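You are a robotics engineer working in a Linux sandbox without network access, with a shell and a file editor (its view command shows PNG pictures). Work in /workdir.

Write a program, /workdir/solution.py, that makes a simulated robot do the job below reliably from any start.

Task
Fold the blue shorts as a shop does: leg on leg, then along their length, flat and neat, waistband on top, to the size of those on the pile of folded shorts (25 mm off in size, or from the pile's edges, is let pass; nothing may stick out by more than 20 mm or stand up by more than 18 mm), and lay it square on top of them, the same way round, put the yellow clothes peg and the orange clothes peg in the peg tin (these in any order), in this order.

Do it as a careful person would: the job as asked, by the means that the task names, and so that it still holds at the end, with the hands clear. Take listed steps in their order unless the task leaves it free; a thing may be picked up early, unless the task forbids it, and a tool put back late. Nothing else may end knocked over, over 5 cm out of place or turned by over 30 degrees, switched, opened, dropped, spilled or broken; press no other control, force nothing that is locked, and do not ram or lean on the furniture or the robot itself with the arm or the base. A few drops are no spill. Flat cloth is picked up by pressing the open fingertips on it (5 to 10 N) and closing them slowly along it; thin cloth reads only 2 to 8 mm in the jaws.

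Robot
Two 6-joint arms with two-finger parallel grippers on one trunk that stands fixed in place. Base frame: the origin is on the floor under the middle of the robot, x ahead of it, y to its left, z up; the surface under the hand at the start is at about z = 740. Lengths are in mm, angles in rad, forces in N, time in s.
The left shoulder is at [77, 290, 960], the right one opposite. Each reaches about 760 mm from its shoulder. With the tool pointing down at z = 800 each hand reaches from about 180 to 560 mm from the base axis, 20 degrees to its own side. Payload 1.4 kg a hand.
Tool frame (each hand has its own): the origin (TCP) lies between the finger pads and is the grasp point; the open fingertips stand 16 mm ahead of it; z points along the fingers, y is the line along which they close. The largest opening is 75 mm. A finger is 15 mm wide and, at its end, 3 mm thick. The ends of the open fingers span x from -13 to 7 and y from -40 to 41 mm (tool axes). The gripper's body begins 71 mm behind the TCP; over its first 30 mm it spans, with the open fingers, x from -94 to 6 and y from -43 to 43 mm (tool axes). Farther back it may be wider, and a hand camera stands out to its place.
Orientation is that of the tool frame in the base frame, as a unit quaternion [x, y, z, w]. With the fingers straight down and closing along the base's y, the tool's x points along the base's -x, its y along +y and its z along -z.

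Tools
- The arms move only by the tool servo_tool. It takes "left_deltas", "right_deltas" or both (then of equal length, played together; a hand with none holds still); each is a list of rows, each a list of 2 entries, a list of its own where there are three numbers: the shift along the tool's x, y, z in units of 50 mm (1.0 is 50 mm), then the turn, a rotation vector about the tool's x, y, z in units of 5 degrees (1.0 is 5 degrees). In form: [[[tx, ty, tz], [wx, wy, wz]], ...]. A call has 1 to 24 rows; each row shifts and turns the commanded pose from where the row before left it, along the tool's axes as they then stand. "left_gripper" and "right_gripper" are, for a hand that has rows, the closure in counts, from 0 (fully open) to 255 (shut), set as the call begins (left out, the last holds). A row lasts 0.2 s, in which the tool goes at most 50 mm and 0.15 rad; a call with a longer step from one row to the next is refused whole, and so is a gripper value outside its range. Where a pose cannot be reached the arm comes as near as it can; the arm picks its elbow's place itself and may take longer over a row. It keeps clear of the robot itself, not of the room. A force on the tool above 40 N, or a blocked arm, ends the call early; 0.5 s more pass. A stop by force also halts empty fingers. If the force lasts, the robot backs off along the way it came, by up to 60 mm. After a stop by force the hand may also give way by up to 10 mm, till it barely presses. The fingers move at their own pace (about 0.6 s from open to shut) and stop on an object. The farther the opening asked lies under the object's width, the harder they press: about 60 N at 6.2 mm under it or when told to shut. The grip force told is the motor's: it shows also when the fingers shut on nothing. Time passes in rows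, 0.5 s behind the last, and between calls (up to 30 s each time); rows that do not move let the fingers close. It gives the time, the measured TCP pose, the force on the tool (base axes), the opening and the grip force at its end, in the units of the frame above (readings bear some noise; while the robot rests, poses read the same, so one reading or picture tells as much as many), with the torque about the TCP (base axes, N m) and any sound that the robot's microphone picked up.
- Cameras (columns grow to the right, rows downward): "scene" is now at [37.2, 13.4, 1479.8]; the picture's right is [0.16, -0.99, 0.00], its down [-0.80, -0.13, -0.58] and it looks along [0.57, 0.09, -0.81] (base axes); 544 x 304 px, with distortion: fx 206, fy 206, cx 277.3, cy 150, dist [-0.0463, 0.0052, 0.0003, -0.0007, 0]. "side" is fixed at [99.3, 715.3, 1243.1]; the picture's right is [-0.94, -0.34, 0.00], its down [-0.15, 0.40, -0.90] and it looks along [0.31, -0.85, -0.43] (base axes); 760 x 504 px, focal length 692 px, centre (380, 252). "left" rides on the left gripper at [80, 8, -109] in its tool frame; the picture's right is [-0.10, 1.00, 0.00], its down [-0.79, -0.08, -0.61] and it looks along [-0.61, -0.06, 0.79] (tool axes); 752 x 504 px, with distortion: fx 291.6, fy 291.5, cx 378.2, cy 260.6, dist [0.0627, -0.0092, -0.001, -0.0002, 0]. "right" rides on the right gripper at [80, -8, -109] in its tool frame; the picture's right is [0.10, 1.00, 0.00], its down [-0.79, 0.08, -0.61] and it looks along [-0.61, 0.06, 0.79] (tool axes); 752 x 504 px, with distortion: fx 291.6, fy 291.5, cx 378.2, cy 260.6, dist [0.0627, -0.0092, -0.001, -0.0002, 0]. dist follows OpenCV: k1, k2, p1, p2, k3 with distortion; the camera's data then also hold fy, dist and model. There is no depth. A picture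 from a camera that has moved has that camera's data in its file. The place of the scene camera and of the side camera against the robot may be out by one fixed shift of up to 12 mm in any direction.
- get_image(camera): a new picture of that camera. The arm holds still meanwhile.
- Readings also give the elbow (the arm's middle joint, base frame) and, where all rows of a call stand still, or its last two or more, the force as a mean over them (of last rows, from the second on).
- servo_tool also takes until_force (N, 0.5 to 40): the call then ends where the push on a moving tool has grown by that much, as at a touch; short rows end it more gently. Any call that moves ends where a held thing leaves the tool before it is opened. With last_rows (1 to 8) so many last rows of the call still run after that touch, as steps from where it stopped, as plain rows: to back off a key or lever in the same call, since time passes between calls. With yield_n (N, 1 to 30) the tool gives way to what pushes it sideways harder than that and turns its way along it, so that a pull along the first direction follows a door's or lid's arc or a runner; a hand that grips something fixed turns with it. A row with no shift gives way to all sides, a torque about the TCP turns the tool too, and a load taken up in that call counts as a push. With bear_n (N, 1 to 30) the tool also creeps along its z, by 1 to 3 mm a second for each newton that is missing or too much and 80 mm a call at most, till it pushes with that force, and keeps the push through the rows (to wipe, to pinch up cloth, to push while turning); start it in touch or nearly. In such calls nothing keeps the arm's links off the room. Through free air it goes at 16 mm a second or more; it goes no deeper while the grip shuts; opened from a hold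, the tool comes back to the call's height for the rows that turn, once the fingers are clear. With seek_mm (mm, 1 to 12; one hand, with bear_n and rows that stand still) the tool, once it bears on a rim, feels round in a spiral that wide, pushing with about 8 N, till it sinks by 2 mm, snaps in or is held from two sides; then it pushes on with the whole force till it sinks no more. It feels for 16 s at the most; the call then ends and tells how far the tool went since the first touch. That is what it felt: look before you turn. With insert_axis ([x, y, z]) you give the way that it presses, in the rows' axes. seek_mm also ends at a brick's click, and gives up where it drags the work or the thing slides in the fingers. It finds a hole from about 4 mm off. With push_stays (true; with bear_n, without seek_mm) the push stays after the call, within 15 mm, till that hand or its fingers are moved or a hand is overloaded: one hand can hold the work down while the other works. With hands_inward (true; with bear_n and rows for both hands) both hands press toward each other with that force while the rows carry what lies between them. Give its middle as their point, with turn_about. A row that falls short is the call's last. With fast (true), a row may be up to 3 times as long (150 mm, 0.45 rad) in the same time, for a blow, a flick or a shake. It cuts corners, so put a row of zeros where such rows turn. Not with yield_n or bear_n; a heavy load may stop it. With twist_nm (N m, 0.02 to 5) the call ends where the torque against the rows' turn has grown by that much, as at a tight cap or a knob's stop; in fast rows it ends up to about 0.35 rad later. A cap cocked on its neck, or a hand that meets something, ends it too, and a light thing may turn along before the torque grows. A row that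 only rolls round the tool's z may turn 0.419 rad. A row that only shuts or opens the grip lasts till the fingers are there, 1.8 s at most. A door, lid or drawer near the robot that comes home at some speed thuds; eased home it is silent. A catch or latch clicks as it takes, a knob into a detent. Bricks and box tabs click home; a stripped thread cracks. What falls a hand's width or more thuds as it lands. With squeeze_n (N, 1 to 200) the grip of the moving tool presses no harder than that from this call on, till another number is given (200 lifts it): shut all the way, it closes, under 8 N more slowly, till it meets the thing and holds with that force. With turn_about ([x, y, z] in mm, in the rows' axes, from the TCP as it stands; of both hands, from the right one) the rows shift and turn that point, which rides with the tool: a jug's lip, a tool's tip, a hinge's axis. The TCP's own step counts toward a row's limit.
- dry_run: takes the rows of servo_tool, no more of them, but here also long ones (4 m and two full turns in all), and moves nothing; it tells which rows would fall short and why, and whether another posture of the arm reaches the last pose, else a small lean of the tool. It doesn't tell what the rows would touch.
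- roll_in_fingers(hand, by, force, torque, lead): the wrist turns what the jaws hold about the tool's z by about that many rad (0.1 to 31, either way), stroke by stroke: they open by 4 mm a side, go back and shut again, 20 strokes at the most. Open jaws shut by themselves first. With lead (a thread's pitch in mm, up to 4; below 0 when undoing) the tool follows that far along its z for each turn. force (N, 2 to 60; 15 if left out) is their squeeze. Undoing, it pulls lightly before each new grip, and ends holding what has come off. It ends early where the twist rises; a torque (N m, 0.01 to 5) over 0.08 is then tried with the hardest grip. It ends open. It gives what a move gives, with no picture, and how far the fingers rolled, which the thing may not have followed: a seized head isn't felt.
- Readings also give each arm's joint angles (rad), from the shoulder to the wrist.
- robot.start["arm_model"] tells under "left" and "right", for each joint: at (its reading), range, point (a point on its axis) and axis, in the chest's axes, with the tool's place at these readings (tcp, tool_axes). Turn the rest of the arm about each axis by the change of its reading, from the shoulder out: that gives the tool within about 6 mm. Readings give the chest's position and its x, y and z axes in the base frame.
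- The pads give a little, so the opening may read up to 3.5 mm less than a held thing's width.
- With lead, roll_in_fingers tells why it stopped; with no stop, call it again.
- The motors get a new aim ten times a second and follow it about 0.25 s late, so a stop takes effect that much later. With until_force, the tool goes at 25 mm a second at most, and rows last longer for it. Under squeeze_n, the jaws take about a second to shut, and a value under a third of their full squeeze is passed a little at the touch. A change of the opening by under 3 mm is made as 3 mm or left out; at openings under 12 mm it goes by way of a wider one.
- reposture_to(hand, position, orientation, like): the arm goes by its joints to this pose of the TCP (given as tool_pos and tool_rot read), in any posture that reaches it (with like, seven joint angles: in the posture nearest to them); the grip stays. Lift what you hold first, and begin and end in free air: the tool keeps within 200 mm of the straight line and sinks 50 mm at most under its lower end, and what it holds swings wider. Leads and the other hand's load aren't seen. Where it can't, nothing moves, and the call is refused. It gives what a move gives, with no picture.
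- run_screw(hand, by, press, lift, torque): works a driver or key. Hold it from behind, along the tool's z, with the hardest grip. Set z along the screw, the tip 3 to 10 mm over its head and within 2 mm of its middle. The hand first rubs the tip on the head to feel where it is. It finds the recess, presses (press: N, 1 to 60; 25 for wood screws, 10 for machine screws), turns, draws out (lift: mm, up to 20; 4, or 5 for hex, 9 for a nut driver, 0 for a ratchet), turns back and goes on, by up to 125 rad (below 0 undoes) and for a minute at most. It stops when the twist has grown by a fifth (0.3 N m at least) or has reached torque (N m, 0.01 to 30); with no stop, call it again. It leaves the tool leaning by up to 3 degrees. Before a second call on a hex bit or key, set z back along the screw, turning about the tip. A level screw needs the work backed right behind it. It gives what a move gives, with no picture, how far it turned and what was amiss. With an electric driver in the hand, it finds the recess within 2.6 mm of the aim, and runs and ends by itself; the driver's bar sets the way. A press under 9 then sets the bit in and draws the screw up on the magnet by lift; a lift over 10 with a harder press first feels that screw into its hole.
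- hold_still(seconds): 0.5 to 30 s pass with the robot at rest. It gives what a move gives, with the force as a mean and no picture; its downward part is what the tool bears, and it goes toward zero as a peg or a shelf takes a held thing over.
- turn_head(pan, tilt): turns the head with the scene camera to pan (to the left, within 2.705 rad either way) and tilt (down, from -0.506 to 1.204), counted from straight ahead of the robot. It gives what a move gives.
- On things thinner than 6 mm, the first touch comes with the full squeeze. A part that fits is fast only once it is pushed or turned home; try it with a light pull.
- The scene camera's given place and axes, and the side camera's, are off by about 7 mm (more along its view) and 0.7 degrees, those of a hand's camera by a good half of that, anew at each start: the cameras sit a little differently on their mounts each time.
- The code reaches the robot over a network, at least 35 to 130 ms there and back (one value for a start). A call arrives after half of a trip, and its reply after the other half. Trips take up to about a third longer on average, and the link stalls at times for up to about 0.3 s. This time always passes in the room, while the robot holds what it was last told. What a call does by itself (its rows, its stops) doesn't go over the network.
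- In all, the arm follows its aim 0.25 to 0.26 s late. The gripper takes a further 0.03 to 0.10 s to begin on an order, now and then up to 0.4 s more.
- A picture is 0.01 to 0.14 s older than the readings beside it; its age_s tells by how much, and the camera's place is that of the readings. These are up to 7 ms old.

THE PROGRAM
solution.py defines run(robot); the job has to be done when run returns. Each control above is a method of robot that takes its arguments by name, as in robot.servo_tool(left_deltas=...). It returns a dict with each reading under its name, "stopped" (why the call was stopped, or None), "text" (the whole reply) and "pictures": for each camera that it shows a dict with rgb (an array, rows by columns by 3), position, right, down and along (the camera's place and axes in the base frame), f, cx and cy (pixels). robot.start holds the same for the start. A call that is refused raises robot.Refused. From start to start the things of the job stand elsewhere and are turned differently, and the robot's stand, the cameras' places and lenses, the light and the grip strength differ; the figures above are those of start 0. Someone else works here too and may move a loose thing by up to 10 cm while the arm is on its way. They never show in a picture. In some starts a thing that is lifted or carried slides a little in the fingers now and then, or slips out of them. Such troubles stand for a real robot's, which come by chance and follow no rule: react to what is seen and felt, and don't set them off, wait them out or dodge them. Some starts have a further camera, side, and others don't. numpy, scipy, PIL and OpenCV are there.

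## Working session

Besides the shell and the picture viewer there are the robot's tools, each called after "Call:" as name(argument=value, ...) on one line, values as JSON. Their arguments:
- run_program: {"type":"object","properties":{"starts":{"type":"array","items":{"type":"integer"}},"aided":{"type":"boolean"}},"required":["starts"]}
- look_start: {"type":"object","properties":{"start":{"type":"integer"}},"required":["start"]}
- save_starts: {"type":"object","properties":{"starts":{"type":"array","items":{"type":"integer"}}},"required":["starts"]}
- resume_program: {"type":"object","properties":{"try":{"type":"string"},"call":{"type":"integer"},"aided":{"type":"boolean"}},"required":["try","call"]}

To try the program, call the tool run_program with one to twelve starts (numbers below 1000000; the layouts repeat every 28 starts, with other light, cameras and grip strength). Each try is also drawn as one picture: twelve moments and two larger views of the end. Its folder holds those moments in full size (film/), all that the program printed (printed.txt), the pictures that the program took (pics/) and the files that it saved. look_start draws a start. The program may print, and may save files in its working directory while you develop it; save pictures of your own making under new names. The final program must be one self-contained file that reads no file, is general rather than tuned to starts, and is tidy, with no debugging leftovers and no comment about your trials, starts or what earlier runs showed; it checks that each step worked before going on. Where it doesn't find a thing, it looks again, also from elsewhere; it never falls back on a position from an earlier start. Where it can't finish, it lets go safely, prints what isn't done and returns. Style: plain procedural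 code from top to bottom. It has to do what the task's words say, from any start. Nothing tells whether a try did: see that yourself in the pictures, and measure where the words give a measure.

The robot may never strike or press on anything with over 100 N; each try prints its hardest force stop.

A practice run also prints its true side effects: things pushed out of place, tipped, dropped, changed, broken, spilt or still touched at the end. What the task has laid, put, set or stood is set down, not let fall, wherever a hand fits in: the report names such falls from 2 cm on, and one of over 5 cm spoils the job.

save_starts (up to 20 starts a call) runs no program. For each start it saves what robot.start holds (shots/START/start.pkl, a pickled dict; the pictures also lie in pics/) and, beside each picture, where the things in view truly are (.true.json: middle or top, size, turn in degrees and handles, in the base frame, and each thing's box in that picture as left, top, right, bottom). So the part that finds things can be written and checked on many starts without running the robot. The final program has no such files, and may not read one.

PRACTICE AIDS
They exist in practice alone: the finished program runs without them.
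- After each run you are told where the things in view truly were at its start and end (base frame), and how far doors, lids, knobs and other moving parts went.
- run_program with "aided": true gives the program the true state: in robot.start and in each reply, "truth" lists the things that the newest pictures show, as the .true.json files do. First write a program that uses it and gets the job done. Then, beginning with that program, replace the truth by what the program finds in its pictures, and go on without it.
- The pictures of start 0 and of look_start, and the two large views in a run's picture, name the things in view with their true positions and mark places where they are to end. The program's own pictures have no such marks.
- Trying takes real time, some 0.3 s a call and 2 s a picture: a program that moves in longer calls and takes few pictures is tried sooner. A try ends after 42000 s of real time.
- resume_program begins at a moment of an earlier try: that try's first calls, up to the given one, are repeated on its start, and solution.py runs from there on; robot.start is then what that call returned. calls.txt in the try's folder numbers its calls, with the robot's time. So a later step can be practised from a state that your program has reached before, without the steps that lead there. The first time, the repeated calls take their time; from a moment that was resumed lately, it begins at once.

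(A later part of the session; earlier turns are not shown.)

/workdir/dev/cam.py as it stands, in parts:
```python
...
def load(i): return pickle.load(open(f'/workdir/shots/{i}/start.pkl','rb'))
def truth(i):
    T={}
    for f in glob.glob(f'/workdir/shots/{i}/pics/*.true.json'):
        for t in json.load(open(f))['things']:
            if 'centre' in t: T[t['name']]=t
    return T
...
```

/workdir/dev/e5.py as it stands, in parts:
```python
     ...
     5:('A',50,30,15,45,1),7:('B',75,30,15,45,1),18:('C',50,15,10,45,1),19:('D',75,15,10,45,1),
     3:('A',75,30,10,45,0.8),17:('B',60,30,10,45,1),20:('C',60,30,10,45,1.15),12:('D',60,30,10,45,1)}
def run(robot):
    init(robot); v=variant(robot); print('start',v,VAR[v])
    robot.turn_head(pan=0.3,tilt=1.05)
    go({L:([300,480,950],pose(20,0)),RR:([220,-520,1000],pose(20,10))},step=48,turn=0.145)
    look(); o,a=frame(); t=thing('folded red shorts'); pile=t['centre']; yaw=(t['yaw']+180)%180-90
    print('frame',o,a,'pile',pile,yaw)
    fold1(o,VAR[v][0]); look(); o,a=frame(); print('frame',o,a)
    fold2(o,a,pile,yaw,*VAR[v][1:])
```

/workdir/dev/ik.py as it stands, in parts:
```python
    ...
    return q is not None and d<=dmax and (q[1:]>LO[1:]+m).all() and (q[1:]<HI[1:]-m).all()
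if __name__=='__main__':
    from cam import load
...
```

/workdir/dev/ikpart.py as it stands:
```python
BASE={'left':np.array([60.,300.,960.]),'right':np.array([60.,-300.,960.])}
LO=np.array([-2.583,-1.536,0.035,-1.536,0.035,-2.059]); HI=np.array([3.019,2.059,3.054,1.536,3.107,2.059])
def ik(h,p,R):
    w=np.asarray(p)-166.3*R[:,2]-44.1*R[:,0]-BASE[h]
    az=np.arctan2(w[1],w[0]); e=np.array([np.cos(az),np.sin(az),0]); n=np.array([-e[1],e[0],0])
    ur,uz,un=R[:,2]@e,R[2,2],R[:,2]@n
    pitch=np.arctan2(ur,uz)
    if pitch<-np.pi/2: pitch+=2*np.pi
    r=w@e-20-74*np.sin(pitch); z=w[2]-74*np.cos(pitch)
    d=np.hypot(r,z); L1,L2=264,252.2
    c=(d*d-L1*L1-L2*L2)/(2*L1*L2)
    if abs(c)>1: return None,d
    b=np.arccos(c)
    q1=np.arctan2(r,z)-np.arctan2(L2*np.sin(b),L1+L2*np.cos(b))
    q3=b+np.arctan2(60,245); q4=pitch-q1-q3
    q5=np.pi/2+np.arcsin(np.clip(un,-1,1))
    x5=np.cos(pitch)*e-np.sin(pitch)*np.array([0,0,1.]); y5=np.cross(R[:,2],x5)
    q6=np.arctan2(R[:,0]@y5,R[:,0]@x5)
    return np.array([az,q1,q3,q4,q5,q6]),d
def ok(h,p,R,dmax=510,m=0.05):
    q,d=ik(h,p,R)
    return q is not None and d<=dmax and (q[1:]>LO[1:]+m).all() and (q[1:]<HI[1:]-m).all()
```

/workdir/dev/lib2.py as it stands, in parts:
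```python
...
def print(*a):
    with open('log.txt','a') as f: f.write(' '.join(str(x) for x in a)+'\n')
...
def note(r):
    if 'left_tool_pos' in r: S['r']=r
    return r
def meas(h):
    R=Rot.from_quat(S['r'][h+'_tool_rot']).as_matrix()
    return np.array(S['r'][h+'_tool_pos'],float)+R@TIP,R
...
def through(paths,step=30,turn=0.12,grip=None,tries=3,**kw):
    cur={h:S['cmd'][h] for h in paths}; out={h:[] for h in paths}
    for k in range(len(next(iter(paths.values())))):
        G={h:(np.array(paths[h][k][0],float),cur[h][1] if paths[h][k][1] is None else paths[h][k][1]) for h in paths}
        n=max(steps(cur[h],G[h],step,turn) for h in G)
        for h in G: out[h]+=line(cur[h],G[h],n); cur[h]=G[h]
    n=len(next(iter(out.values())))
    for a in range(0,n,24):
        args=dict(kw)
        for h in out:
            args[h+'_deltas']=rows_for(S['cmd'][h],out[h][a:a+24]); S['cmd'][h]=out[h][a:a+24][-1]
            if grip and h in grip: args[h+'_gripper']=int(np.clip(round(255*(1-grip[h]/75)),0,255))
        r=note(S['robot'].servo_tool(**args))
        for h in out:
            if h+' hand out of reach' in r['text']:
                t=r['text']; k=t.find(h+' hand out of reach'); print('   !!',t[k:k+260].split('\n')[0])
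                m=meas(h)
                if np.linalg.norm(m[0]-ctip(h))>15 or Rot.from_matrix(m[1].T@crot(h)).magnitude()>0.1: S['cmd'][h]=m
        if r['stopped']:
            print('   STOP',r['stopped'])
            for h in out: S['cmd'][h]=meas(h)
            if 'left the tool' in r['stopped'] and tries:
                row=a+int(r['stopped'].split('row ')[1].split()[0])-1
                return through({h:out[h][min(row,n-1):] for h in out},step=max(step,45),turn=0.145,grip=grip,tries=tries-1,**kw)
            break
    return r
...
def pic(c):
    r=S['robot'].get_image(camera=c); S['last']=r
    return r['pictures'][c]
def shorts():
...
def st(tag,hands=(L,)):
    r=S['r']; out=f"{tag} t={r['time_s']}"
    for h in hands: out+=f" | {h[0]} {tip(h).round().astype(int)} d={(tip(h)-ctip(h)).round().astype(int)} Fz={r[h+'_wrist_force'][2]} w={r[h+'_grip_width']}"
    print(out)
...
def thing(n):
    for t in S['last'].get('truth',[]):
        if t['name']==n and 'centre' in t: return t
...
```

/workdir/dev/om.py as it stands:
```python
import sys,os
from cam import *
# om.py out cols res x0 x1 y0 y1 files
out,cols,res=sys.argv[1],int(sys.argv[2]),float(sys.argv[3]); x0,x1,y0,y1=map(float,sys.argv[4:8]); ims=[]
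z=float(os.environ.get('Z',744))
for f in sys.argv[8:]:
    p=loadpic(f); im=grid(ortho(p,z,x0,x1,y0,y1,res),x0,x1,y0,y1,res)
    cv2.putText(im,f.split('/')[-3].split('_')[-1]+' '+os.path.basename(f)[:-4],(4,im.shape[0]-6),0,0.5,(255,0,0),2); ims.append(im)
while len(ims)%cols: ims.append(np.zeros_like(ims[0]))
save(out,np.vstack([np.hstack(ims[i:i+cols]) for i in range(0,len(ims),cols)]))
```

View /workdir/view/a.png

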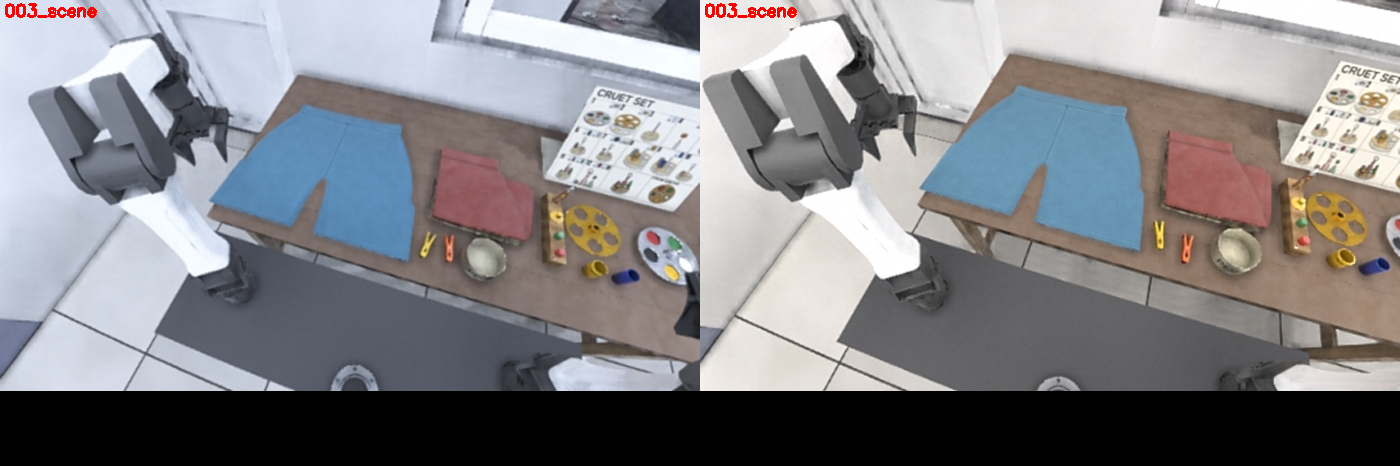

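```bash
cd /workdir/dev; cat > mock.py <<'E'
"""kinematic stand-in for the robot: checks row limits and reach"""
import sys,os,copy,glob,importlib.util,numpy as np
from scipy.spatial.transform import Rotation as Rot
import cam, ik as IK
class Refused(Exception): pass
class Mock:
    Refused=Refused
    def __init__(s,i,scene=None):
        s.i=i; s.start=cam.load(i); s.start['truth']=list(cam.truth(i).values()); s.t=0; s.n=0; s.np=0; s.warn=[]
        s.P={h:(np.array(s.start[h+'_tool_pos'],float),Rot.from_quat(s.start[h+'_tool_rot']).as_matrix()) for h in IK.BASE}
        s.w={h:75. for h in IK.BASE}; s.scene=scene; s.trace=[]
    def reply(s):
        r={k:v for k,v in s.start.items() if k!='pictures'}; r['pictures']={}; r['stopped']=None; r['text']=''; r['time_s']=round(s.t,1)
        for h,(p,R) in s.P.items():
            q=p.copy(); q[2]+=max(0,744-(p+14*R[:,2])[2])
            r[h+'_tool_pos']=q.tolist(); r[h+'_tool_rot']=Rot.from_matrix(R).as_quat().tolist(); r[h+'_grip_width']=max(s.w[h],s.held(h))
        return r
    def held(s,h): return 7.
    def servo_tool(s,**k):
        s.n+=1; n=None
        for h in s.P:
            rows=k.get(h+'_deltas')
            if h+'_gripper' in k:
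                assert rows and 0<=k[h+'_gripper']<=255; s.w[h]=75*(1-k[h+'_gripper']/255)
            if not rows: continue
            assert 1<=len(rows)<=24 and n in (None,len(rows)); n=len(rows)
            for j,(t,w) in enumerate(rows):
                t=np.array(t)*50; w=np.radians(np.array(w)*5); m=3 if k.get('fast') else 1
                assert np.linalg.norm(t)<=50.001*m and np.linalg.norm(w)<=0.15001*m,(s.n,t,w)
                p,R=s.P[h]; s.P[h]=p,R=p+R@t,R@Rot.from_rotvec(w).as_matrix(); s.trace.append((s.n,h,p,R))
                if not IK.ok(h,p,R,dmax=512,m=0.0):
                    q,d=IK.ik(h,p,R); w=f'call {s.n} {h} row {j} p={p.round()} d={d:.0f} q={None if q is None else q.round(2)}'
                    if not s.warn or s.warn[-1].split()[:3]!=w.split()[:3]: s.warn.append(w)
        s.t+=0.2*n+0.6; return s.reply()
    def turn_head(s,**k): s.n+=1; s.t+=1; return s.reply()
    def hold_still(s,seconds): s.n+=1; s.t+=seconds; return s.reply()
    def dry_run(s,**k): return {'text':''}
    def get_image(s,camera):
        s.n+=1; s.np+=1; r=s.reply(); r['pictures']={camera:s.scene if (camera=='scene' and s.scene) else s.start['pictures'][camera]}; return r
def module(path='/workdir/solution.py'):
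    sp=importlib.util.spec_from_file_location('sol',path); m=importlib.util.module_from_spec(sp); sp.loader.exec_module(m); return m
if __name__=='__main__':
    os.makedirs('/tmp/mock',exist_ok=True); os.chdir('/tmp/mock')
    for i in map(int,sys.argv[1:]):
        open('log.txt','w'); r=Mock(i); module().run(r); print(i,'t',round(r.t),'calls',r.n,'pics',r.np,*r.warn,sep=' | ' if r.warn else ' ')
        t=open('log.txt').read()
        if 'Traceback' in t: print(t[t.find('Traceback'):])
E
python3 - <<'E'
import pickle
LAY=pickle.load(open('lay.pkl','rb'))
s=open('lib2.py').read()
s+='PILE='+str({i:(d['pile'][0],d['pile'][1],d['yaw']) for i,d in LAY.items() if 'pile' in d})+'''
def run(robot):
    import traceback
    try: main(robot)
    except Exception: print(traceback.format_exc())
'''
open('lib2.py','w').write(s)
s=open('e5.py').read()
s=s.replace("def run(robot)","def main(robot)").replace("t=thing('folded red shorts'); pile=t['centre']; yaw=(t['yaw']+180)%180-90","pile=PILE[v][:2]; yaw=PILE[v][2]")
open('e5.py','w').write(s)
E
cat lib2.py ikpart.py e5.py > ../solution.py; python3 mock.py 0 13 22 27 5 7 18 19 3 17 20 12; cat /tmp/mock/log.txt | grep -v truth
```

```text
0 t 52 calls 50 pics 20
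13 t 52 calls 50 pics 20
22 t 52 calls 50 pics 20
27 t 55 calls 50 pics 20
5 t 53 calls 50 pics 20
7 t 52 calls 50 pics 20
18 t 54 calls 50 pics 20
19 t 55 calls 50 pics 20
3 t 52 calls 50 pics 20
17 t 54 calls 50 pics 20
20 t 56 calls 50 pics 20
12 | t | 56 | calls | 50 | pics | 20 | call 19 right row 10 p=[ 517. -104.  914.] d=517 q=None | call 20 right row 0 p=[517. -84. 878.] d=513 q=[ 0.5  1.1  0.5  1.4  1.7 -1. ] | call 27 right row 2 p=[517. -44. 814.] d=514 q=[ 0.5  1.3  0.4  1.3  1.7 -0.9]
start 12 ('D', 60, 30, 10, 45, 1)
frame [315. 210.   0.] 0.0 pile (598.0, -293.0) 3.0
press t=7.8 | l [335 503 744] d=[ 0  0 17] Fz=-0.6 w=40.0
close t=9.4 | l [335 503 744] d=[ 0  0 17] Fz=-0.6 w=7.0
arc t=17.8 | l [355 -83 774] d=[0 0 0] Fz=-0.6 w=7.0
end t=18.6 | l [355 -83 755] d=[0 0 0] Fz=-0.6 w=7.0
frame [315. 210.   0.] 0.0
press t=29.8 | l [517 172 744] d=[ 0  0 15] Fz=-0.6 w=60.0 | r [517 -42 744] d=[ 0  0 15] Fz=0.3 w=60.0
close t=31.4 | l [517 172 744] d=[ 0  0 15] Fz=-0.6 w=7.0 | r [517 -42 744] d=[ 0  0 15] Fz=0.3 w=7.0
hang t=34.6 | l [ 527  172 1030] d=[0 0 0] Fz=-0.6 w=7.0 | r [ 527  -42 1030] d=[0 0 0] Fz=0.3 w=7.0
far 150 end [ 483.5 -286.     0. ]
over t=39.4 | l [ 628 -171 1050] d=[0 0 0] Fz=-0.6 w=7.0 | r [ 639 -385 1050] d=[0 0 0] Fz=0.3 w=7.0
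mid t=42.8 | l [ 504 -178  910] d=[0 0 0] Fz=-0.6 w=7.0 | r [ 515 -391  910] d=[0 0 0] Fz=0.3 w=7.0
down t=45.6 | l [ 380 -184  805] d=[0 0 0] Fz=-0.6 w=7.0 | r [ 391 -398  805] d=[0 0 0] Fz=0.3 w=7.0
end t=49.0 | l [ 478 -179  783] d=[0 0 0] Fz=-0.6 w=7.0 | r [ 489 -393  783] d=[0 0 0] Fz=0.3 w=7.0
```

```bash
cd /workdir/dev; sed -i "s/12:('D',60,30,10,45,1)/12:('D',60,30,25,45,1)/" e5.py; cat lib2.py ikpart.py e5.py > ../solution.py; python3 mock.py 12
```

```text
12 | t | 56 | calls | 50 | pics | 20 | call 35 right row 8 p=[ 404. -403.  832.] d=207 q=[-0.6  0.2  2.6 -0.2  2.4 -2.1] | call 38 right row 0 p=[ 392. -404.  812.] d=207 q=[-0.6  0.3  2.6 -0.1  2.4 -2.1] | call 45 right row 2 p=[ 405. -402.  897.] d=243 q=[-0.6  0.   2.4  0.3  2.4 -2.1]
```

Call:
run_program(starts=[0,13,22,27,5,7,18,19,3,17,20,12], aided=true)

```text
start 0: the program ran to its end; ended at 74 s after 58 calls; force stops 0; side effects: none; picture: runs/009_start0/film.png
truly, at the start (base frame, mm): blue shorts middle [503.0, 260.0, 743.0], its own corners (two of the hem, then the upper outer ends) [[265.0, -57.0, 746.0], [265.0, 577.0, 746.0], [745.0, 458.0, 747.0], [744.0, 65.0, 750.0]], the middle of its top edge [745.0, 260.0, 743.0], 100% lying open; yellow clothes peg middle [325.0, -98.0, 748.0], turned -11.0 degrees; peg tin top [324.0, -249.0, 744.0], turned -90.0 degrees; orange clothes peg middle [333.0, -160.0, 748.0], turned 8.0 degrees; peg tin middle [324.0, -249.0, 765.0], turned -90.0 degrees; folded red shorts middle [547.0, -245.0, 764.0], turned -89.0 degrees; folded beige shorts middle [540.0, -239.0, 748.0], turned -91.0 degrees; red stopper middle [393.0, -445.0, 785.0], turned -90.0 degrees; green stopper middle [445.0, -445.0, 785.0], turned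 -90.0 degrees; mustard lid middle [506.0, -445.0, 774.0], turned -90.0 degrees; cruet post middle [565.0, -445.0, 806.0], turned -90.0 degrees; mustard pot middle [385.0, -555.0, 762.0], turned -90.0 degrees
truly, at the end (base frame, mm): blue shorts middle [541.0, -224.0, 782.0], its own corners (two of the hem, then the upper outer ends) [[612.0, -405.0, 748.0], [584.0, -368.0, 774.0], [687.0, -228.0, 785.0], [701.0, -273.0, 780.0]], the middle of its top edge [667.0, -80.0, 775.0], 33% lying open; yellow clothes peg middle [325.0, -98.0, 748.0], turned -11.0 degrees; peg tin top [324.0, -249.0, 744.0], turned -90.0 degrees; orange clothes peg middle [333.0, -160.0, 748.0], turned 8.0 degrees; red stopper middle [393.0, -445.0, 785.0], turned -90.0 degrees; mustard pot middle [385.0, -555.0, 762.0], turned -90.0 degrees; blue liner middle [385.0, -635.0, 767.0], turned -90.0 degrees; green stopper middle [445.0, -445.0, 785.0], turned -90.0 degrees; mustard lid middle [506.0, -445.0, 774.0], turned -90.0 degrees; peg tin middle [324.0, -249.0, 765.0], turned -90.0 degrees; gallery plate middle [525.0, -582.0, 748.0], turned -90.0 degrees; cruet post middle [565.0, -445.0, 806.0], turned -90.0 degrees

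start 13: the program ran to its end; ended at 84 s after 66 calls; force stops 0; side effects: none; picture: runs/009_start13/film.png
truly, at the start (base frame, mm): blue shorts middle [503.0, 260.0, 743.0], its own corners (two of the hem, then the upper outer ends) [[265.0, -57.0, 746.0], [265.0, 577.0, 746.0], [745.0, 458.0, 747.0], [744.0, 65.0, 750.0]], the middle of its top edge [745.0, 260.0, 743.0], 100% lying open; yellow clothes peg middle [308.0, -74.0, 748.0], turned -1.0 degrees; peg tin top [340.0, -263.0, 744.0], turned -88.0 degrees; orange clothes peg middle [308.0, -130.0, 748.0], turned 4.0 degrees; peg tin middle [340.0, -263.0, 765.0], turned -88.0 degrees; folded red shorts middle [565.0, -228.0, 764.0], turned -86.0 degrees; folded beige shorts middle [558.0, -222.0, 748.0], turned -88.0 degrees; red stopper middle [393.0, -445.0, 785.0], turned -90.0 degrees; green stopper middle [445.0, -445.0, 785.0], turned -90.0 degrees; mustard lid middle [506.0, -445.0, 774.0], turned -90.0 degrees; cruet post middle [565.0, -445.0, 806.0], turned -90.0 degrees
truly, at the end (base frame, mm): blue shorts middle [571.0, -146.0, 785.0], its own corners (two of the hem, then the upper outer ends) [[517.0, -30.0, 741.0], [608.0, -314.0, 773.0], [688.0, -236.0, 777.0], [738.0, -101.0, 746.0]], the middle of its top edge [674.0, -48.0, 791.0], 31% lying open; yellow clothes peg middle [309.0, -77.0, 748.0], turned 3.0 degrees; peg tin top [340.0, -263.0, 744.0], turned -88.0 degrees; orange clothes peg middle [308.0, -130.0, 748.0], turned 4.0 degrees; red stopper middle [393.0, -445.0, 785.0], turned -90.0 degrees; mustard pot middle [385.0, -555.0, 762.0], turned -90.0 degrees; green stopper middle [445.0, -445.0, 785.0], turned -90.0 degrees; blue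 liner middle [385.0, -635.0, 767.0], turned -90.0 degrees; mustard lid middle [506.0, -445.0, 774.0], turned -90.0 degrees; peg tin middle [340.0, -263.0, 765.0], turned -88.0 degrees; cruet post middle [565.0, -445.0, 806.0], turned -90.0 degrees; gallery plate middle [525.0, -582.0, 748.0], turned -90.0 degrees

start 22: the program ran to its end; ended at 81 s after 64 calls; force stops 0; side effects: none; picture: runs/009_start22/film.png
truly, at the start (base frame, mm): blue shorts middle [503.0, 210.0, 743.0], its own corners (two of the hem, then the upper outer ends) [[265.0, -107.0, 746.0], [265.0, 527.0, 746.0], [745.0, 408.0, 747.0], [744.0, 15.0, 750.0]], the middle of its top edge [745.0, 210.0, 743.0], 100% lying open; yellow clothes peg middle [304.0, -153.0, 748.0], turned 7.0 degrees; peg tin top [329.0, -354.0, 744.0], turned -87.0 degrees; orange clothes peg middle [344.0, -215.0, 748.0], turned 18.0 degrees; peg tin middle [329.0, -354.0, 765.0], turned -87.0 degrees; folded red shorts middle [550.0, -271.0, 764.0], turned -88.0 degrees; folded beige shorts middle [543.0, -265.0, 748.0], turned -90.0 degrees; red stopper middle [393.0, -495.0, 785.0], turned -90.0 degrees; green stopper middle [445.0, -495.0, 785.0], turned -90.0 degrees; mustard lid middle [506.0, -495.0, 774.0], turned -90.0 degrees; cruet post middle [565.0, -495.0, 806.0], turned -90.0 degrees; mustard pot middle [385.0, -605.0, 762.0], turned -90.0 degrees
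truly, at the end (base frame, mm): blue shorts middle [531.0, -262.0, 782.0], its own corners (two of the hem, then the upper outer ends) [[619.0, -426.0, 767.0], [595.0, -402.0, 781.0], [655.0, -331.0, 782.0], [670.0, -261.0, 773.0]], the middle of its top edge [665.0, -141.0, 796.0], 31% lying open; yellow clothes peg middle [304.0, -153.0, 748.0], turned 7.0 degrees; peg tin top [329.0, -354.0, 744.0], turned -87.0 degrees; orange clothes peg middle [344.0, -215.0, 748.0], turned 18.0 degrees; red stopper middle [393.0, -495.0, 785.0], turned -90.0 degrees; mustard pot middle [385.0, -605.0, 762.0], turned -90.0 degrees; green stopper middle [445.0, -495.0, 785.0], turned -90.0 degrees; peg tin middle [329.0, -354.0, 765.0], turned -87.0 degrees; blue liner middle [385.0, -685.0, 767.0], turned -90.0 degrees; mustard lid middle [506.0, -495.0, 774.0], turned -90.0 degrees; cruet post middle [565.0, -495.0, 806.0], turned -90.0 degrees; gallery plate middle [525.0, -632.0, 748.0], turned -90.0 degrees

start 27: the program ran to its end; ended at 85 s after 66 calls; force stops 0; side effects: none; picture: runs/009_start27/film.png
truly, at the start (base frame, mm): blue shorts middle [503.0, 210.0, 743.0], its own corners (two of the hem, then the upper outer ends) [[265.0, -107.0, 746.0], [265.0, 527.0, 746.0], [745.0, 408.0, 747.0], [744.0, 15.0, 750.0]], the middle of its top edge [745.0, 210.0, 743.0], 100% lying open; yellow clothes peg middle [326.0, -130.0, 748.0], turned -4.0 degrees; peg tin top [334.0, -337.0, 744.0], turned -116.0 degrees; orange clothes peg middle [331.0, -222.0, 748.0], turned -4.0 degrees; peg tin middle [334.0, -337.0, 765.0], turned -116.0 degrees; folded red shorts middle [571.0, -278.0, 764.0], turned -90.0 degrees; folded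 beige shorts middle [564.0, -273.0, 748.0], turned -92.0 degrees; red stopper middle [393.0, -495.0, 785.0], turned -90.0 degrees; green stopper middle [445.0, -495.0, 785.0], turned -90.0 degrees; mustard lid middle [506.0, -495.0, 774.0], turned -90.0 degrees; cruet post middle [565.0, -495.0, 806.0], turned -90.0 degrees; mustard pot middle [385.0, -605.0, 762.0], turned -90.0 degrees
truly, at the end (base frame, mm): blue shorts middle [557.0, -175.0, 779.0], its own corners (two of the hem, then the upper outer ends) [[522.0, -398.0, 774.0], [540.0, -29.0, 744.0], [703.0, 10.0, 741.0], [669.0, -303.0, 785.0]], the middle of its top edge [674.0, -160.0, 786.0], 35% lying open; yellow clothes peg middle [326.0, -130.0, 748.0], turned -4.0 degrees; peg tin top [334.0, -337.0, 744.0], turned -116.0 degrees; orange clothes peg middle [331.0, -222.0, 748.0], turned -4.0 degrees; red stopper middle [393.0, -495.0, 785.0], turned -90.0 degrees; green stopper middle [445.0, -495.0, 785.0], turned -90.0 degrees; mustard pot middle [385.0, -605.0, 762.0], turned -90.0 degrees; peg tin middle [334.0, -337.0, 765.0], turned -116.0 degrees; blue liner middle [385.0, -685.0, 767.0], turned -90.0 degrees; mustard lid middle [506.0, -495.0, 774.0], turned -90.0 degrees; cruet post middle [565.0, -495.0, 806.0], turned -90.0 degrees; gallery plate middle [525.0, -632.0, 748.0], turned -90.0 degrees

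start 5: the program ran to its end; ended at 78 s after 57 calls; force stops 0; side effects: none; picture: runs/009_start5/film.png
truly, at the start (base frame, mm): blue shorts middle [503.0, 260.0, 743.0], its own corners (two of the hem, then the upper outer ends) [[265.0, -57.0, 746.0], [265.0, 577.0, 746.0], [745.0, 458.0, 747.0], [744.0, 65.0, 750.0]], the middle of its top edge [745.0, 260.0, 743.0], 100% lying open; yellow clothes peg middle [318.0, -84.0, 748.0], turned 16.0 degrees; peg tin top [367.0, -267.0, 744.0], turned -98.0 degrees; orange clothes peg middle [300.0, -142.0, 748.0], turned 10.0 degrees; peg tin middle [367.0, -267.0, 765.0], turned -98.0 degrees; red stopper middle [393.0, -445.0, 785.0], turned -90.0 degrees; folded red shorts middle [618.0, -214.0, 764.0], turned -84.0 degrees; folded beige shorts middle [612.0, -209.0, 748.0], turned -87.0 degrees; green stopper middle [445.0, -445.0, 785.0], turned -90.0 degrees; mustard lid middle [506.0, -445.0, 774.0], turned -90.0 degrees; cruet post middle [565.0, -445.0, 806.0], turned -90.0 degrees
truly, at the end (base frame, mm): blue shorts middle [589.0, -209.0, 784.0], its own corners (two of the hem, then the upper outer ends) [[662.0, -390.0, 741.0], [675.0, -343.0, 773.0], [718.0, -224.0, 813.0], [737.0, -262.0, 782.0]], the middle of its top edge [713.0, -70.0, 776.0], 30% lying open; yellow clothes peg middle [321.0, -89.0, 748.0], turned 5.0 degrees; peg tin top [367.0, -267.0, 744.0], turned -98.0 degrees; orange clothes peg middle [300.0, -142.0, 748.0], turned 10.0 degrees; red stopper middle [393.0, -445.0, 785.0], turned -90.0 degrees; mustard pot middle [385.0, -555.0, 762.0], turned -90.0 degrees; green stopper middle [445.0, -445.0, 785.0], turned -90.0 degrees; blue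 liner middle [385.0, -635.0, 767.0], turned -90.0 degrees; mustard lid middle [506.0, -445.0, 774.0], turned -90.0 degrees; peg tin middle [367.0, -267.0, 765.0], turned -98.0 degrees; cruet post middle [565.0, -445.0, 806.0], turned -90.0 degrees; gallery plate middle [525.0, -582.0, 748.0], turned -90.0 degrees

start 7: the program ran to its end; ended at 69 s after 57 calls; force stops 0; side effects: none; picture: runs/009_start7/film.png
truly, at the start (base frame, mm): blue shorts middle [503.0, 210.0, 743.0], its own corners (two of the hem, then the upper outer ends) [[265.0, -107.0, 746.0], [265.0, 527.0, 746.0], [745.0, 408.0, 747.0], [744.0, 15.0, 750.0]], the middle of its top edge [745.0, 210.0, 743.0], 100% lying open; yellow clothes peg middle [345.0, -135.0, 748.0], turned -162.0 degrees; peg tin top [363.0, -318.0, 744.0], turned -57.0 degrees; orange clothes peg middle [349.0, -202.0, 748.0], turned -13.0 degrees; peg tin middle [363.0, -318.0, 765.0], turned -57.0 degrees; folded red shorts middle [614.0, -254.0, 764.0], turned -85.0 degrees; red stopper middle [393.0, -495.0, 785.0], turned -90.0 degrees; folded beige shorts middle [607.0, -249.0, 748.0], turned -87.0 degrees; green stopper middle [445.0, -495.0, 785.0], turned -90.0 degrees; mustard lid middle [506.0, -495.0, 774.0], turned -90.0 degrees
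truly, at the end (base frame, mm): blue shorts middle [579.0, -180.0, 790.0], its own corners (two of the hem, then the upper outer ends) [[574.0, -124.0, 773.0], [594.0, -347.0, 773.0], [708.0, -218.0, 773.0], [724.0, -71.0, 760.0]], the middle of its top edge [686.0, -77.0, 777.0], 27% lying open; yellow clothes peg middle [345.0, -135.0, 748.0], turned -162.0 degrees; peg tin top [363.0, -318.0, 744.0], turned -57.0 degrees; orange clothes peg middle [349.0, -202.0, 748.0], turned -13.0 degrees; red stopper middle [393.0, -495.0, 785.0], turned -90.0 degrees; mustard pot middle [385.0, -605.0, 762.0], turned -90.0 degrees; green stopper middle [445.0, -495.0, 785.0], turned -90.0 degrees; blue liner middle [385.0, -685.0, 767.0], turned -90.0 degrees; peg tin middle [363.0, -318.0, 765.0], turned -57.0 degrees; mustard lid middle [506.0, -495.0, 774.0], turned -90.0 degrees; cruet post middle [565.0, -495.0, 806.0], turned -90.0 degrees; gallery plate middle [525.0, -632.0, 748.0], turned -90.0 degrees

start 18: the program ran to its end; ended at 73 s after 50 calls; force stops 0; side effects: none; picture: runs/009_start18/film.png
truly, at the start (base frame, mm): blue shorts middle [503.0, 210.0, 743.0], its own corners (two of the hem, then the upper outer ends) [[265.0, -107.0, 746.0], [265.0, 527.0, 746.0], [745.0, 408.0, 747.0], [744.0, 15.0, 750.0]], the middle of its top edge [745.0, 210.0, 743.0], 100% lying open; yellow clothes peg middle [399.0, -128.0, 748.0], turned 13.0 degrees; peg tin top [381.0, -323.0, 744.0], turned -57.0 degrees; orange clothes peg middle [285.0, -215.0, 748.0], turned -9.0 degrees; peg tin middle [381.0, -323.0, 765.0], turned -57.0 degrees; red stopper middle [393.0, -495.0, 785.0], turned -90.0 degrees; green stopper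 middle [445.0, -495.0, 785.0], turned -90.0 degrees; folded red shorts middle [621.0, -246.0, 764.0], turned -87.0 degrees; folded beige shorts middle [615.0, -241.0, 748.0], turned -90.0 degrees; mustard lid middle [506.0, -495.0, 774.0], turned -90.0 degrees; cruet post middle [565.0, -495.0, 806.0], turned -90.0 degrees; mustard pot middle [385.0, -605.0, 762.0], turned -90.0 degrees
truly, at the end (base frame, mm): blue shorts middle [514.0, -228.0, 777.0], its own corners (two of the hem, then the upper outer ends) [[576.0, -411.0, 741.0], [571.0, -335.0, 774.0], [634.0, -220.0, 813.0], [634.0, -311.0, 782.0]], the middle of its top edge [634.0, -124.0, 773.0], 28% lying open; yellow clothes peg middle [388.0, -127.0, 748.0], turned 19.0 degrees; peg tin top [377.0, -323.0, 744.0], turned -56.0 degrees; orange clothes peg middle [285.0, -215.0, 748.0], turned -9.0 degrees; red stopper middle [393.0, -495.0, 785.0], turned -90.0 degrees; green stopper middle [445.0, -495.0, 785.0], turned -90.0 degrees; mustard pot middle [385.0, -605.0, 762.0], turned -90.0 degrees; blue liner middle [385.0, -685.0, 767.0], turned -90.0 degrees; peg tin middle [377.0, -323.0, 765.0], turned -56.0 degrees; mustard lid middle [506.0, -495.0, 774.0], turned -90.0 degrees; cruet post middle [565.0, -495.0, 806.0], turned -90.0 degrees; gallery plate middle [525.0, -632.0, 748.0], turned -90.0 degrees

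start 19: the program ran to its end; ended at 68 s after 50 calls; force stops 0; side effects: none; picture: runs/009_start19/film.png
truly, at the start (base frame, mm): blue shorts middle [503.0, 260.0, 743.0], its own corners (two of the hem, then the upper outer ends) [[265.0, -57.0, 746.0], [265.0, 577.0, 746.0], [745.0, 458.0, 747.0], [744.0, 65.0, 750.0]], the middle of its top edge [745.0, 260.0, 743.0], 100% lying open; yellow clothes peg middle [347.0, -91.0, 748.0], turned -3.0 degrees; peg tin top [404.0, -246.0, 744.0], turned -89.0 degrees; orange clothes peg middle [337.0, -153.0, 748.0], turned -22.0 degrees; peg tin middle [404.0, -246.0, 765.0], turned -89.0 degrees; red stopper middle [393.0, -445.0, 785.0], turned -90.0 degrees; green stopper middle [445.0, -445.0, 785.0], turned -90.0 degrees; folded red shorts middle [630.0, -233.0, 764.0], turned -92.0 degrees; folded beige shorts middle [624.0, -227.0, 748.0], turned -94.0 degrees; mustard lid middle [506.0, -445.0, 774.0], turned -90.0 degrees; cruet post middle [565.0, -445.0, 806.0], turned -90.0 degrees; mustard pot middle [385.0, -555.0, 762.0], turned -90.0 degrees
truly, at the end (base frame, mm): blue shorts middle [569.0, -138.0, 781.0], its own corners (two of the hem, then the upper outer ends) [[559.0, -54.0, 745.0], [602.0, -346.0, 778.0], [697.0, -218.0, 775.0], [668.0, -42.0, 742.0]], the middle of its top edge [689.0, -31.0, 779.0], 29% lying open; yellow clothes peg middle [347.0, -91.0, 748.0], turned -3.0 degrees; peg tin top [404.0, -246.0, 744.0], turned -89.0 degrees; orange clothes peg middle [337.0, -153.0, 748.0], turned -22.0 degrees; red stopper middle [393.0, -445.0, 785.0], turned -90.0 degrees; mustard pot middle [385.0, -555.0, 762.0], turned -90.0 degrees; green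 stopper middle [445.0, -445.0, 785.0], turned -90.0 degrees; blue liner middle [385.0, -635.0, 767.0], turned -90.0 degrees; mustard lid middle [506.0, -445.0, 774.0], turned -90.0 degrees; cruet post middle [565.0, -445.0, 806.0], turned -90.0 degrees; peg tin middle [404.0, -246.0, 765.0], turned -89.0 degrees; gallery plate middle [525.0, -582.0, 748.0], turned -90.0 degrees

start 3: the program ran to its end; ended at 62 s after 50 calls; force stops 0; side effects: none; picture: runs/009_start3/film.png
truly, at the start (base frame, mm): blue shorts middle [503.0, 210.0, 743.0], its own corners (two of the hem, then the upper outer ends) [[265.0, -107.0, 746.0], [265.0, 527.0, 746.0], [745.0, 408.0, 747.0], [744.0, 15.0, 750.0]], the middle of its top edge [745.0, 210.0, 743.0], 100% lying open; yellow clothes peg middle [245.0, -189.0, 748.0], turned 70.0 degrees; peg tin top [403.0, -329.0, 744.0], turned -86.0 degrees; orange clothes peg middle [386.0, -197.0, 748.0], turned 7.0 degrees; peg tin middle [403.0, -329.0, 765.0], turned -86.0 degrees; red stopper middle [393.0, -495.0, 785.0], turned -90.0 degrees; green stopper middle [445.0, -495.0, 785.0], turned -90.0 degrees; folded red shorts middle [640.0, -256.0, 764.0], turned -87.0 degrees; folded beige shorts middle [633.0, -250.0, 748.0], turned -90.0 degrees; mustard lid middle [506.0, -495.0, 774.0], turned -90.0 degrees; cruet post middle [565.0, -495.0, 806.0], turned -90.0 degrees; mustard pot middle [385.0, -605.0, 762.0], turned -90.0 degrees
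truly, at the end (base frame, mm): blue shorts middle [607.0, -203.0, 787.0], its own corners (two of the hem, then the upper outer ends) [[706.0, -386.0, 774.0], [595.0, -261.0, 775.0], [708.0, -222.0, 789.0], [715.0, -241.0, 779.0]], the middle of its top edge [714.0, -95.0, 773.0], 28% lying open; yellow clothes peg middle [245.0, -189.0, 748.0], turned 70.0 degrees; peg tin top [401.0, -329.0, 744.0], turned -87.0 degrees; orange clothes peg middle [386.0, -197.0, 748.0], turned 7.0 degrees; red stopper middle [393.0, -495.0, 785.0], turned -90.0 degrees; green stopper middle [445.0, -495.0, 785.0], turned -90.0 degrees; mustard pot middle [385.0, -605.0, 762.0], turned -90.0 degrees; blue liner middle [385.0, -685.0, 767.0], turned -90.0 degrees; peg tin middle [401.0, -329.0, 765.0], turned -87.0 degrees; mustard lid middle [506.0, -495.0, 774.0], turned -90.0 degrees; cruet post middle [565.0, -495.0, 806.0], turned -90.0 degrees; gallery plate middle [525.0, -632.0, 748.0], turned -90.0 degrees

start 17: the program ran to its end; ended at 80 s after 58 calls; force stops 0; side effects: none; picture: runs/009_start17/film.png
truly, at the start (base frame, mm): blue shorts middle [503.0, 210.0, 743.0], its own corners (two of the hem, then the upper outer ends) [[265.0, -107.0, 746.0], [265.0, 527.0, 746.0], [745.0, 408.0, 747.0], [744.0, 15.0, 750.0]], the middle of its top edge [745.0, 210.0, 743.0], 100% lying open; yellow clothes peg middle [293.0, -154.0, 748.0], turned 13.0 degrees; peg tin top [338.0, -357.0, 744.0], turned -105.0 degrees; orange clothes peg middle [361.0, -244.0, 748.0], turned -18.0 degrees; peg tin middle [338.0, -357.0, 765.0], turned -105.0 degrees; red stopper middle [393.0, -495.0, 785.0], turned -90.0 degrees; green stopper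 middle [445.0, -495.0, 785.0], turned -90.0 degrees; folded red shorts middle [622.0, -278.0, 764.0], turned -87.0 degrees; mustard lid middle [506.0, -495.0, 774.0], turned -90.0 degrees; folded beige shorts middle [616.0, -273.0, 748.0], turned -90.0 degrees; cruet post middle [565.0, -495.0, 806.0], turned -90.0 degrees; mustard pot middle [385.0, -605.0, 762.0], turned -90.0 degrees
truly, at the end (base frame, mm): blue shorts middle [521.0, -257.0, 775.0], its own corners (two of the hem, then the upper outer ends) [[611.0, -443.0, 773.0], [537.0, -328.0, 773.0], [664.0, -285.0, 792.0], [667.0, -304.0, 779.0]], the middle of its top edge [646.0, -120.0, 775.0], 30% lying open; yellow clothes peg middle [293.0, -154.0, 748.0], turned 13.0 degrees; peg tin top [338.0, -357.0, 744.0], turned -105.0 degrees; orange clothes peg middle [361.0, -244.0, 748.0], turned -18.0 degrees; red stopper middle [393.0, -495.0, 785.0], turned -90.0 degrees; mustard pot middle [385.0, -605.0, 762.0], turned -90.0 degrees; green stopper middle [445.0, -495.0, 785.0], turned -90.0 degrees; peg tin middle [338.0, -357.0, 765.0], turned -105.0 degrees; blue liner middle [385.0, -685.0, 767.0], turned -90.0 degrees; mustard lid middle [506.0, -495.0, 774.0], turned -90.0 degrees; cruet post middle [565.0, -495.0, 806.0], turned -90.0 degrees; gallery plate middle [525.0, -632.0, 748.0], turned -90.0 degrees

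start 20: the program ran to its end; ended at 78 s after 57 calls; force stops 0; side effects: none; picture: runs/009_start20/film.png
truly, at the start (base frame, mm): blue shorts middle [503.0, 260.0, 743.0], its own corners (two of the hem, then the upper outer ends) [[265.0, -57.0, 746.0], [265.0, 577.0, 746.0], [745.0, 458.0, 747.0], [744.0, 65.0, 750.0]], the middle of its top edge [745.0, 260.0, 743.0], 100% lying open; yellow clothes peg middle [321.0, -96.0, 748.0], turned 6.0 degrees; peg tin top [335.0, -281.0, 744.0], turned -58.0 degrees; orange clothes peg middle [406.0, -152.0, 748.0], turned -1.0 degrees; peg tin middle [335.0, -281.0, 765.0], turned -58.0 degrees; red stopper middle [393.0, -445.0, 785.0], turned -90.0 degrees; green stopper middle [445.0, -445.0, 785.0], turned -90.0 degrees; mustard lid middle [506.0, -445.0, 774.0], turned -90.0 degrees; folded red shorts middle [662.0, -234.0, 764.0], turned -95.0 degrees; folded beige shorts middle [656.0, -228.0, 748.0], turned -97.0 degrees; cruet post middle [565.0, -445.0, 806.0], turned -90.0 degrees
truly, at the end (base frame, mm): blue shorts middle [544.0, -198.0, 766.0], its own corners (two of the hem, then the upper outer ends) [[613.0, -390.0, 775.0], [596.0, -378.0, 768.0], [666.0, -248.0, 794.0], [672.0, -235.0, 777.0]], the middle of its top edge [681.0, -74.0, 779.0], 29% lying open; yellow clothes peg middle [321.0, -96.0, 748.0], turned 6.0 degrees; peg tin top [335.0, -281.0, 744.0], turned -58.0 degrees; orange clothes peg middle [385.0, -149.0, 748.0], turned -3.0 degrees; red stopper middle [393.0, -445.0, 785.0], turned -90.0 degrees; mustard pot middle [385.0, -555.0, 762.0], turned -90.0 degrees; green stopper middle [445.0, -445.0, 785.0], turned -90.0 degrees; blue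 liner middle [385.0, -635.0, 767.0], turned -90.0 degrees; peg tin middle [335.0, -281.0, 765.0], turned -58.0 degrees; mustard lid middle [506.0, -445.0, 774.0], turned -90.0 degrees; cruet post middle [565.0, -445.0, 806.0], turned -90.0 degrees; gallery plate middle [525.0, -582.0, 748.0], turned -90.0 degrees

start 12: the program ran to its end; ended at 64 s after 50 calls; force stops 0; side effects: none; picture: runs/009_start12/film.png
truly, at the start (base frame, mm): blue shorts middle [553.0, 210.0, 743.0], its own corners (two of the hem, then the upper outer ends) [[315.0, -107.0, 746.0], [315.0, 527.0, 746.0], [795.0, 408.0, 747.0], [794.0, 15.0, 750.0]], the middle of its top edge [795.0, 210.0, 743.0], 100% lying open; yellow clothes peg middle [371.0, -149.0, 748.0], turned 10.0 degrees; peg tin top [377.0, -335.0, 744.0], turned -98.0 degrees; orange clothes peg middle [354.0, -221.0, 748.0], turned -1.0 degrees; peg tin middle [377.0, -335.0, 765.0], turned -98.0 degrees; folded red shorts middle [598.0, -293.0, 764.0], turned -87.0 degrees; folded beige shorts middle [592.0, -288.0, 748.0], turned -90.0 degrees; red stopper middle [443.0, -495.0, 785.0], turned -90.0 degrees; green stopper middle [495.0, -495.0, 785.0], turned -90.0 degrees; mustard lid middle [556.0, -495.0, 774.0], turned -90.0 degrees; cruet post middle [615.0, -495.0, 806.0], turned -90.0 degrees
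truly, at the end (base frame, mm): blue shorts middle [509.0, -275.0, 778.0], its own corners (two of the hem, then the upper outer ends) [[591.0, -461.0, 768.0], [572.0, -448.0, 772.0], [657.0, -312.0, 795.0], [650.0, -315.0, 777.0]], the middle of its top edge [649.0, -130.0, 784.0], 29% lying open; yellow clothes peg middle [371.0, -148.0, 748.0], turned 10.0 degrees; peg tin top [377.0, -335.0, 744.0], turned -98.0 degrees; orange clothes peg middle [354.0, -221.0, 748.0], turned -1.0 degrees; red stopper middle [443.0, -495.0, 785.0], turned -90.0 degrees; mustard pot middle [435.0, -605.0, 762.0], turned -90.0 degrees; peg tin middle [377.0, -335.0, 765.0], turned -98.0 degrees; green stopper middle [495.0, -495.0, 785.0], turned -90.0 degrees; blue liner middle [435.0, -685.0, 767.0], turned -90.0 degrees; mustard lid middle [556.0, -495.0, 774.0], turned -90.0 degrees
```

```bash
cd /workdir/dev; cat > last.py <<'E'
import sys,glob
# last.py run cam index starts... -> paths of that picture
run,c,k=sys.argv[1],sys.argv[2],sys.argv[3]
for s in sys.argv[4:]:
    f=sorted(glob.glob(f'/workdir/runs/{run}_start{s}/pics/*_{c}.png'))
    for j in k.split(','): print(f[int(j)])
E
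S="0 13 22 27 5 7 18 19 3 17 20 12"; for s in $S; do echo $s $(head -1 ../runs/009_start$s/log.txt | cut -d' ' -f3-) $(grep -E "^close" ../runs/009_start$s/log.txt | grep -oE "w=[0-9.]+" | tr '\n' ' ') '| hang' $(grep -E "^(hang|end)" ../runs/009_start$s/log.txt | grep -oE "w=[0-9.]+" | tr '\n' ' ') $(grep -cE "STOP|!!" ../runs/009_start$s/log.txt); done; python3 om.py a 6 2.2 150 830 -180 400 $(python3 last.py 009 scene 2 $S); Z=775 python3 om.py b 4 1.6 300 850 -550 50 $(python3 last.py 009 scene -1 $S)
```

```text
0 ('A', 75, 30, 15, 45, 1) w=2.1 w=5.0 w=7.3 w=4.2 | hang w=5.0 w=7.1 w=3.8 w=6.7 w=3.6 2
13 ('B', 50, 30, 15, 45, 1) w=2.1 w=2.3 w=3.2 w=6.5 w=2.5 | hang w=3.2 w=6.1 w=2.3 w=5.3 w=2.3 2
22 ('C', 75, 30, 15, 45, 1) w=2.0 w=2.0 w=3.1 w=8.3 w=7.4 | hang w=3.1 w=8.1 w=7.0 w=7.4 w=6.7 1
27 ('D', 50, 30, 15, 45, 1) w=1.7 w=2.5 w=2.1 w=2.5 w=2.3 | hang w=40.1 w=2.5 w=2.3 w=2.5 w=2.3 0
5 ('A', 50, 30, 15, 45, 1) w=2.3 w=3.5 w=2.6 w=6.1 | hang w=3.5 w=2.3 w=4.6 w=2.3 w=4.1 1
7 ('B', 75, 30, 15, 45, 1) w=2.1 w=8.0 w=6.6 w=2.1 | hang w=7.0 w=6.3 w=1.8 w=5.9 w=1.8 0
18 ('C', 50, 15, 10, 45, 1) w=3.6 w=8.2 w=3.8 | hang w=2.2 w=8.0 w=3.6 w=3.6 w=3.8 1
19 ('D', 75, 15, 10, 45, 1) w=2.6 w=10.3 w=2.9 | hang w=2.6 w=7.4 w=2.9 w=6.7 w=2.6 0
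3 ('A', 75, 30, 10, 45, 0.8) w=2.6 w=7.3 w=3.4 | hang w=2.1 w=7.0 w=3.4 w=6.2 w=3.4 0
17 ('B', 60, 30, 10, 45, 1) w=2.5 w=7.6 w=7.2 w=9.4 | hang w=6.8 w=6.8 w=8.6 w=6.5 w=8.6 1
20 ('C', 60, 30, 10, 45, 1.15) w=2.3 w=4.3 w=6.2 w=7.0 | hang w=4.3 w=5.9 w=6.6 w=5.1 w=5.1 0
12 ('D', 60, 30, 25, 45, 1) w=5.9 w=8.0 w=6.6 | hang w=5.2 w=7.7 w=5.2 w=5.9 w=4.5 1
```

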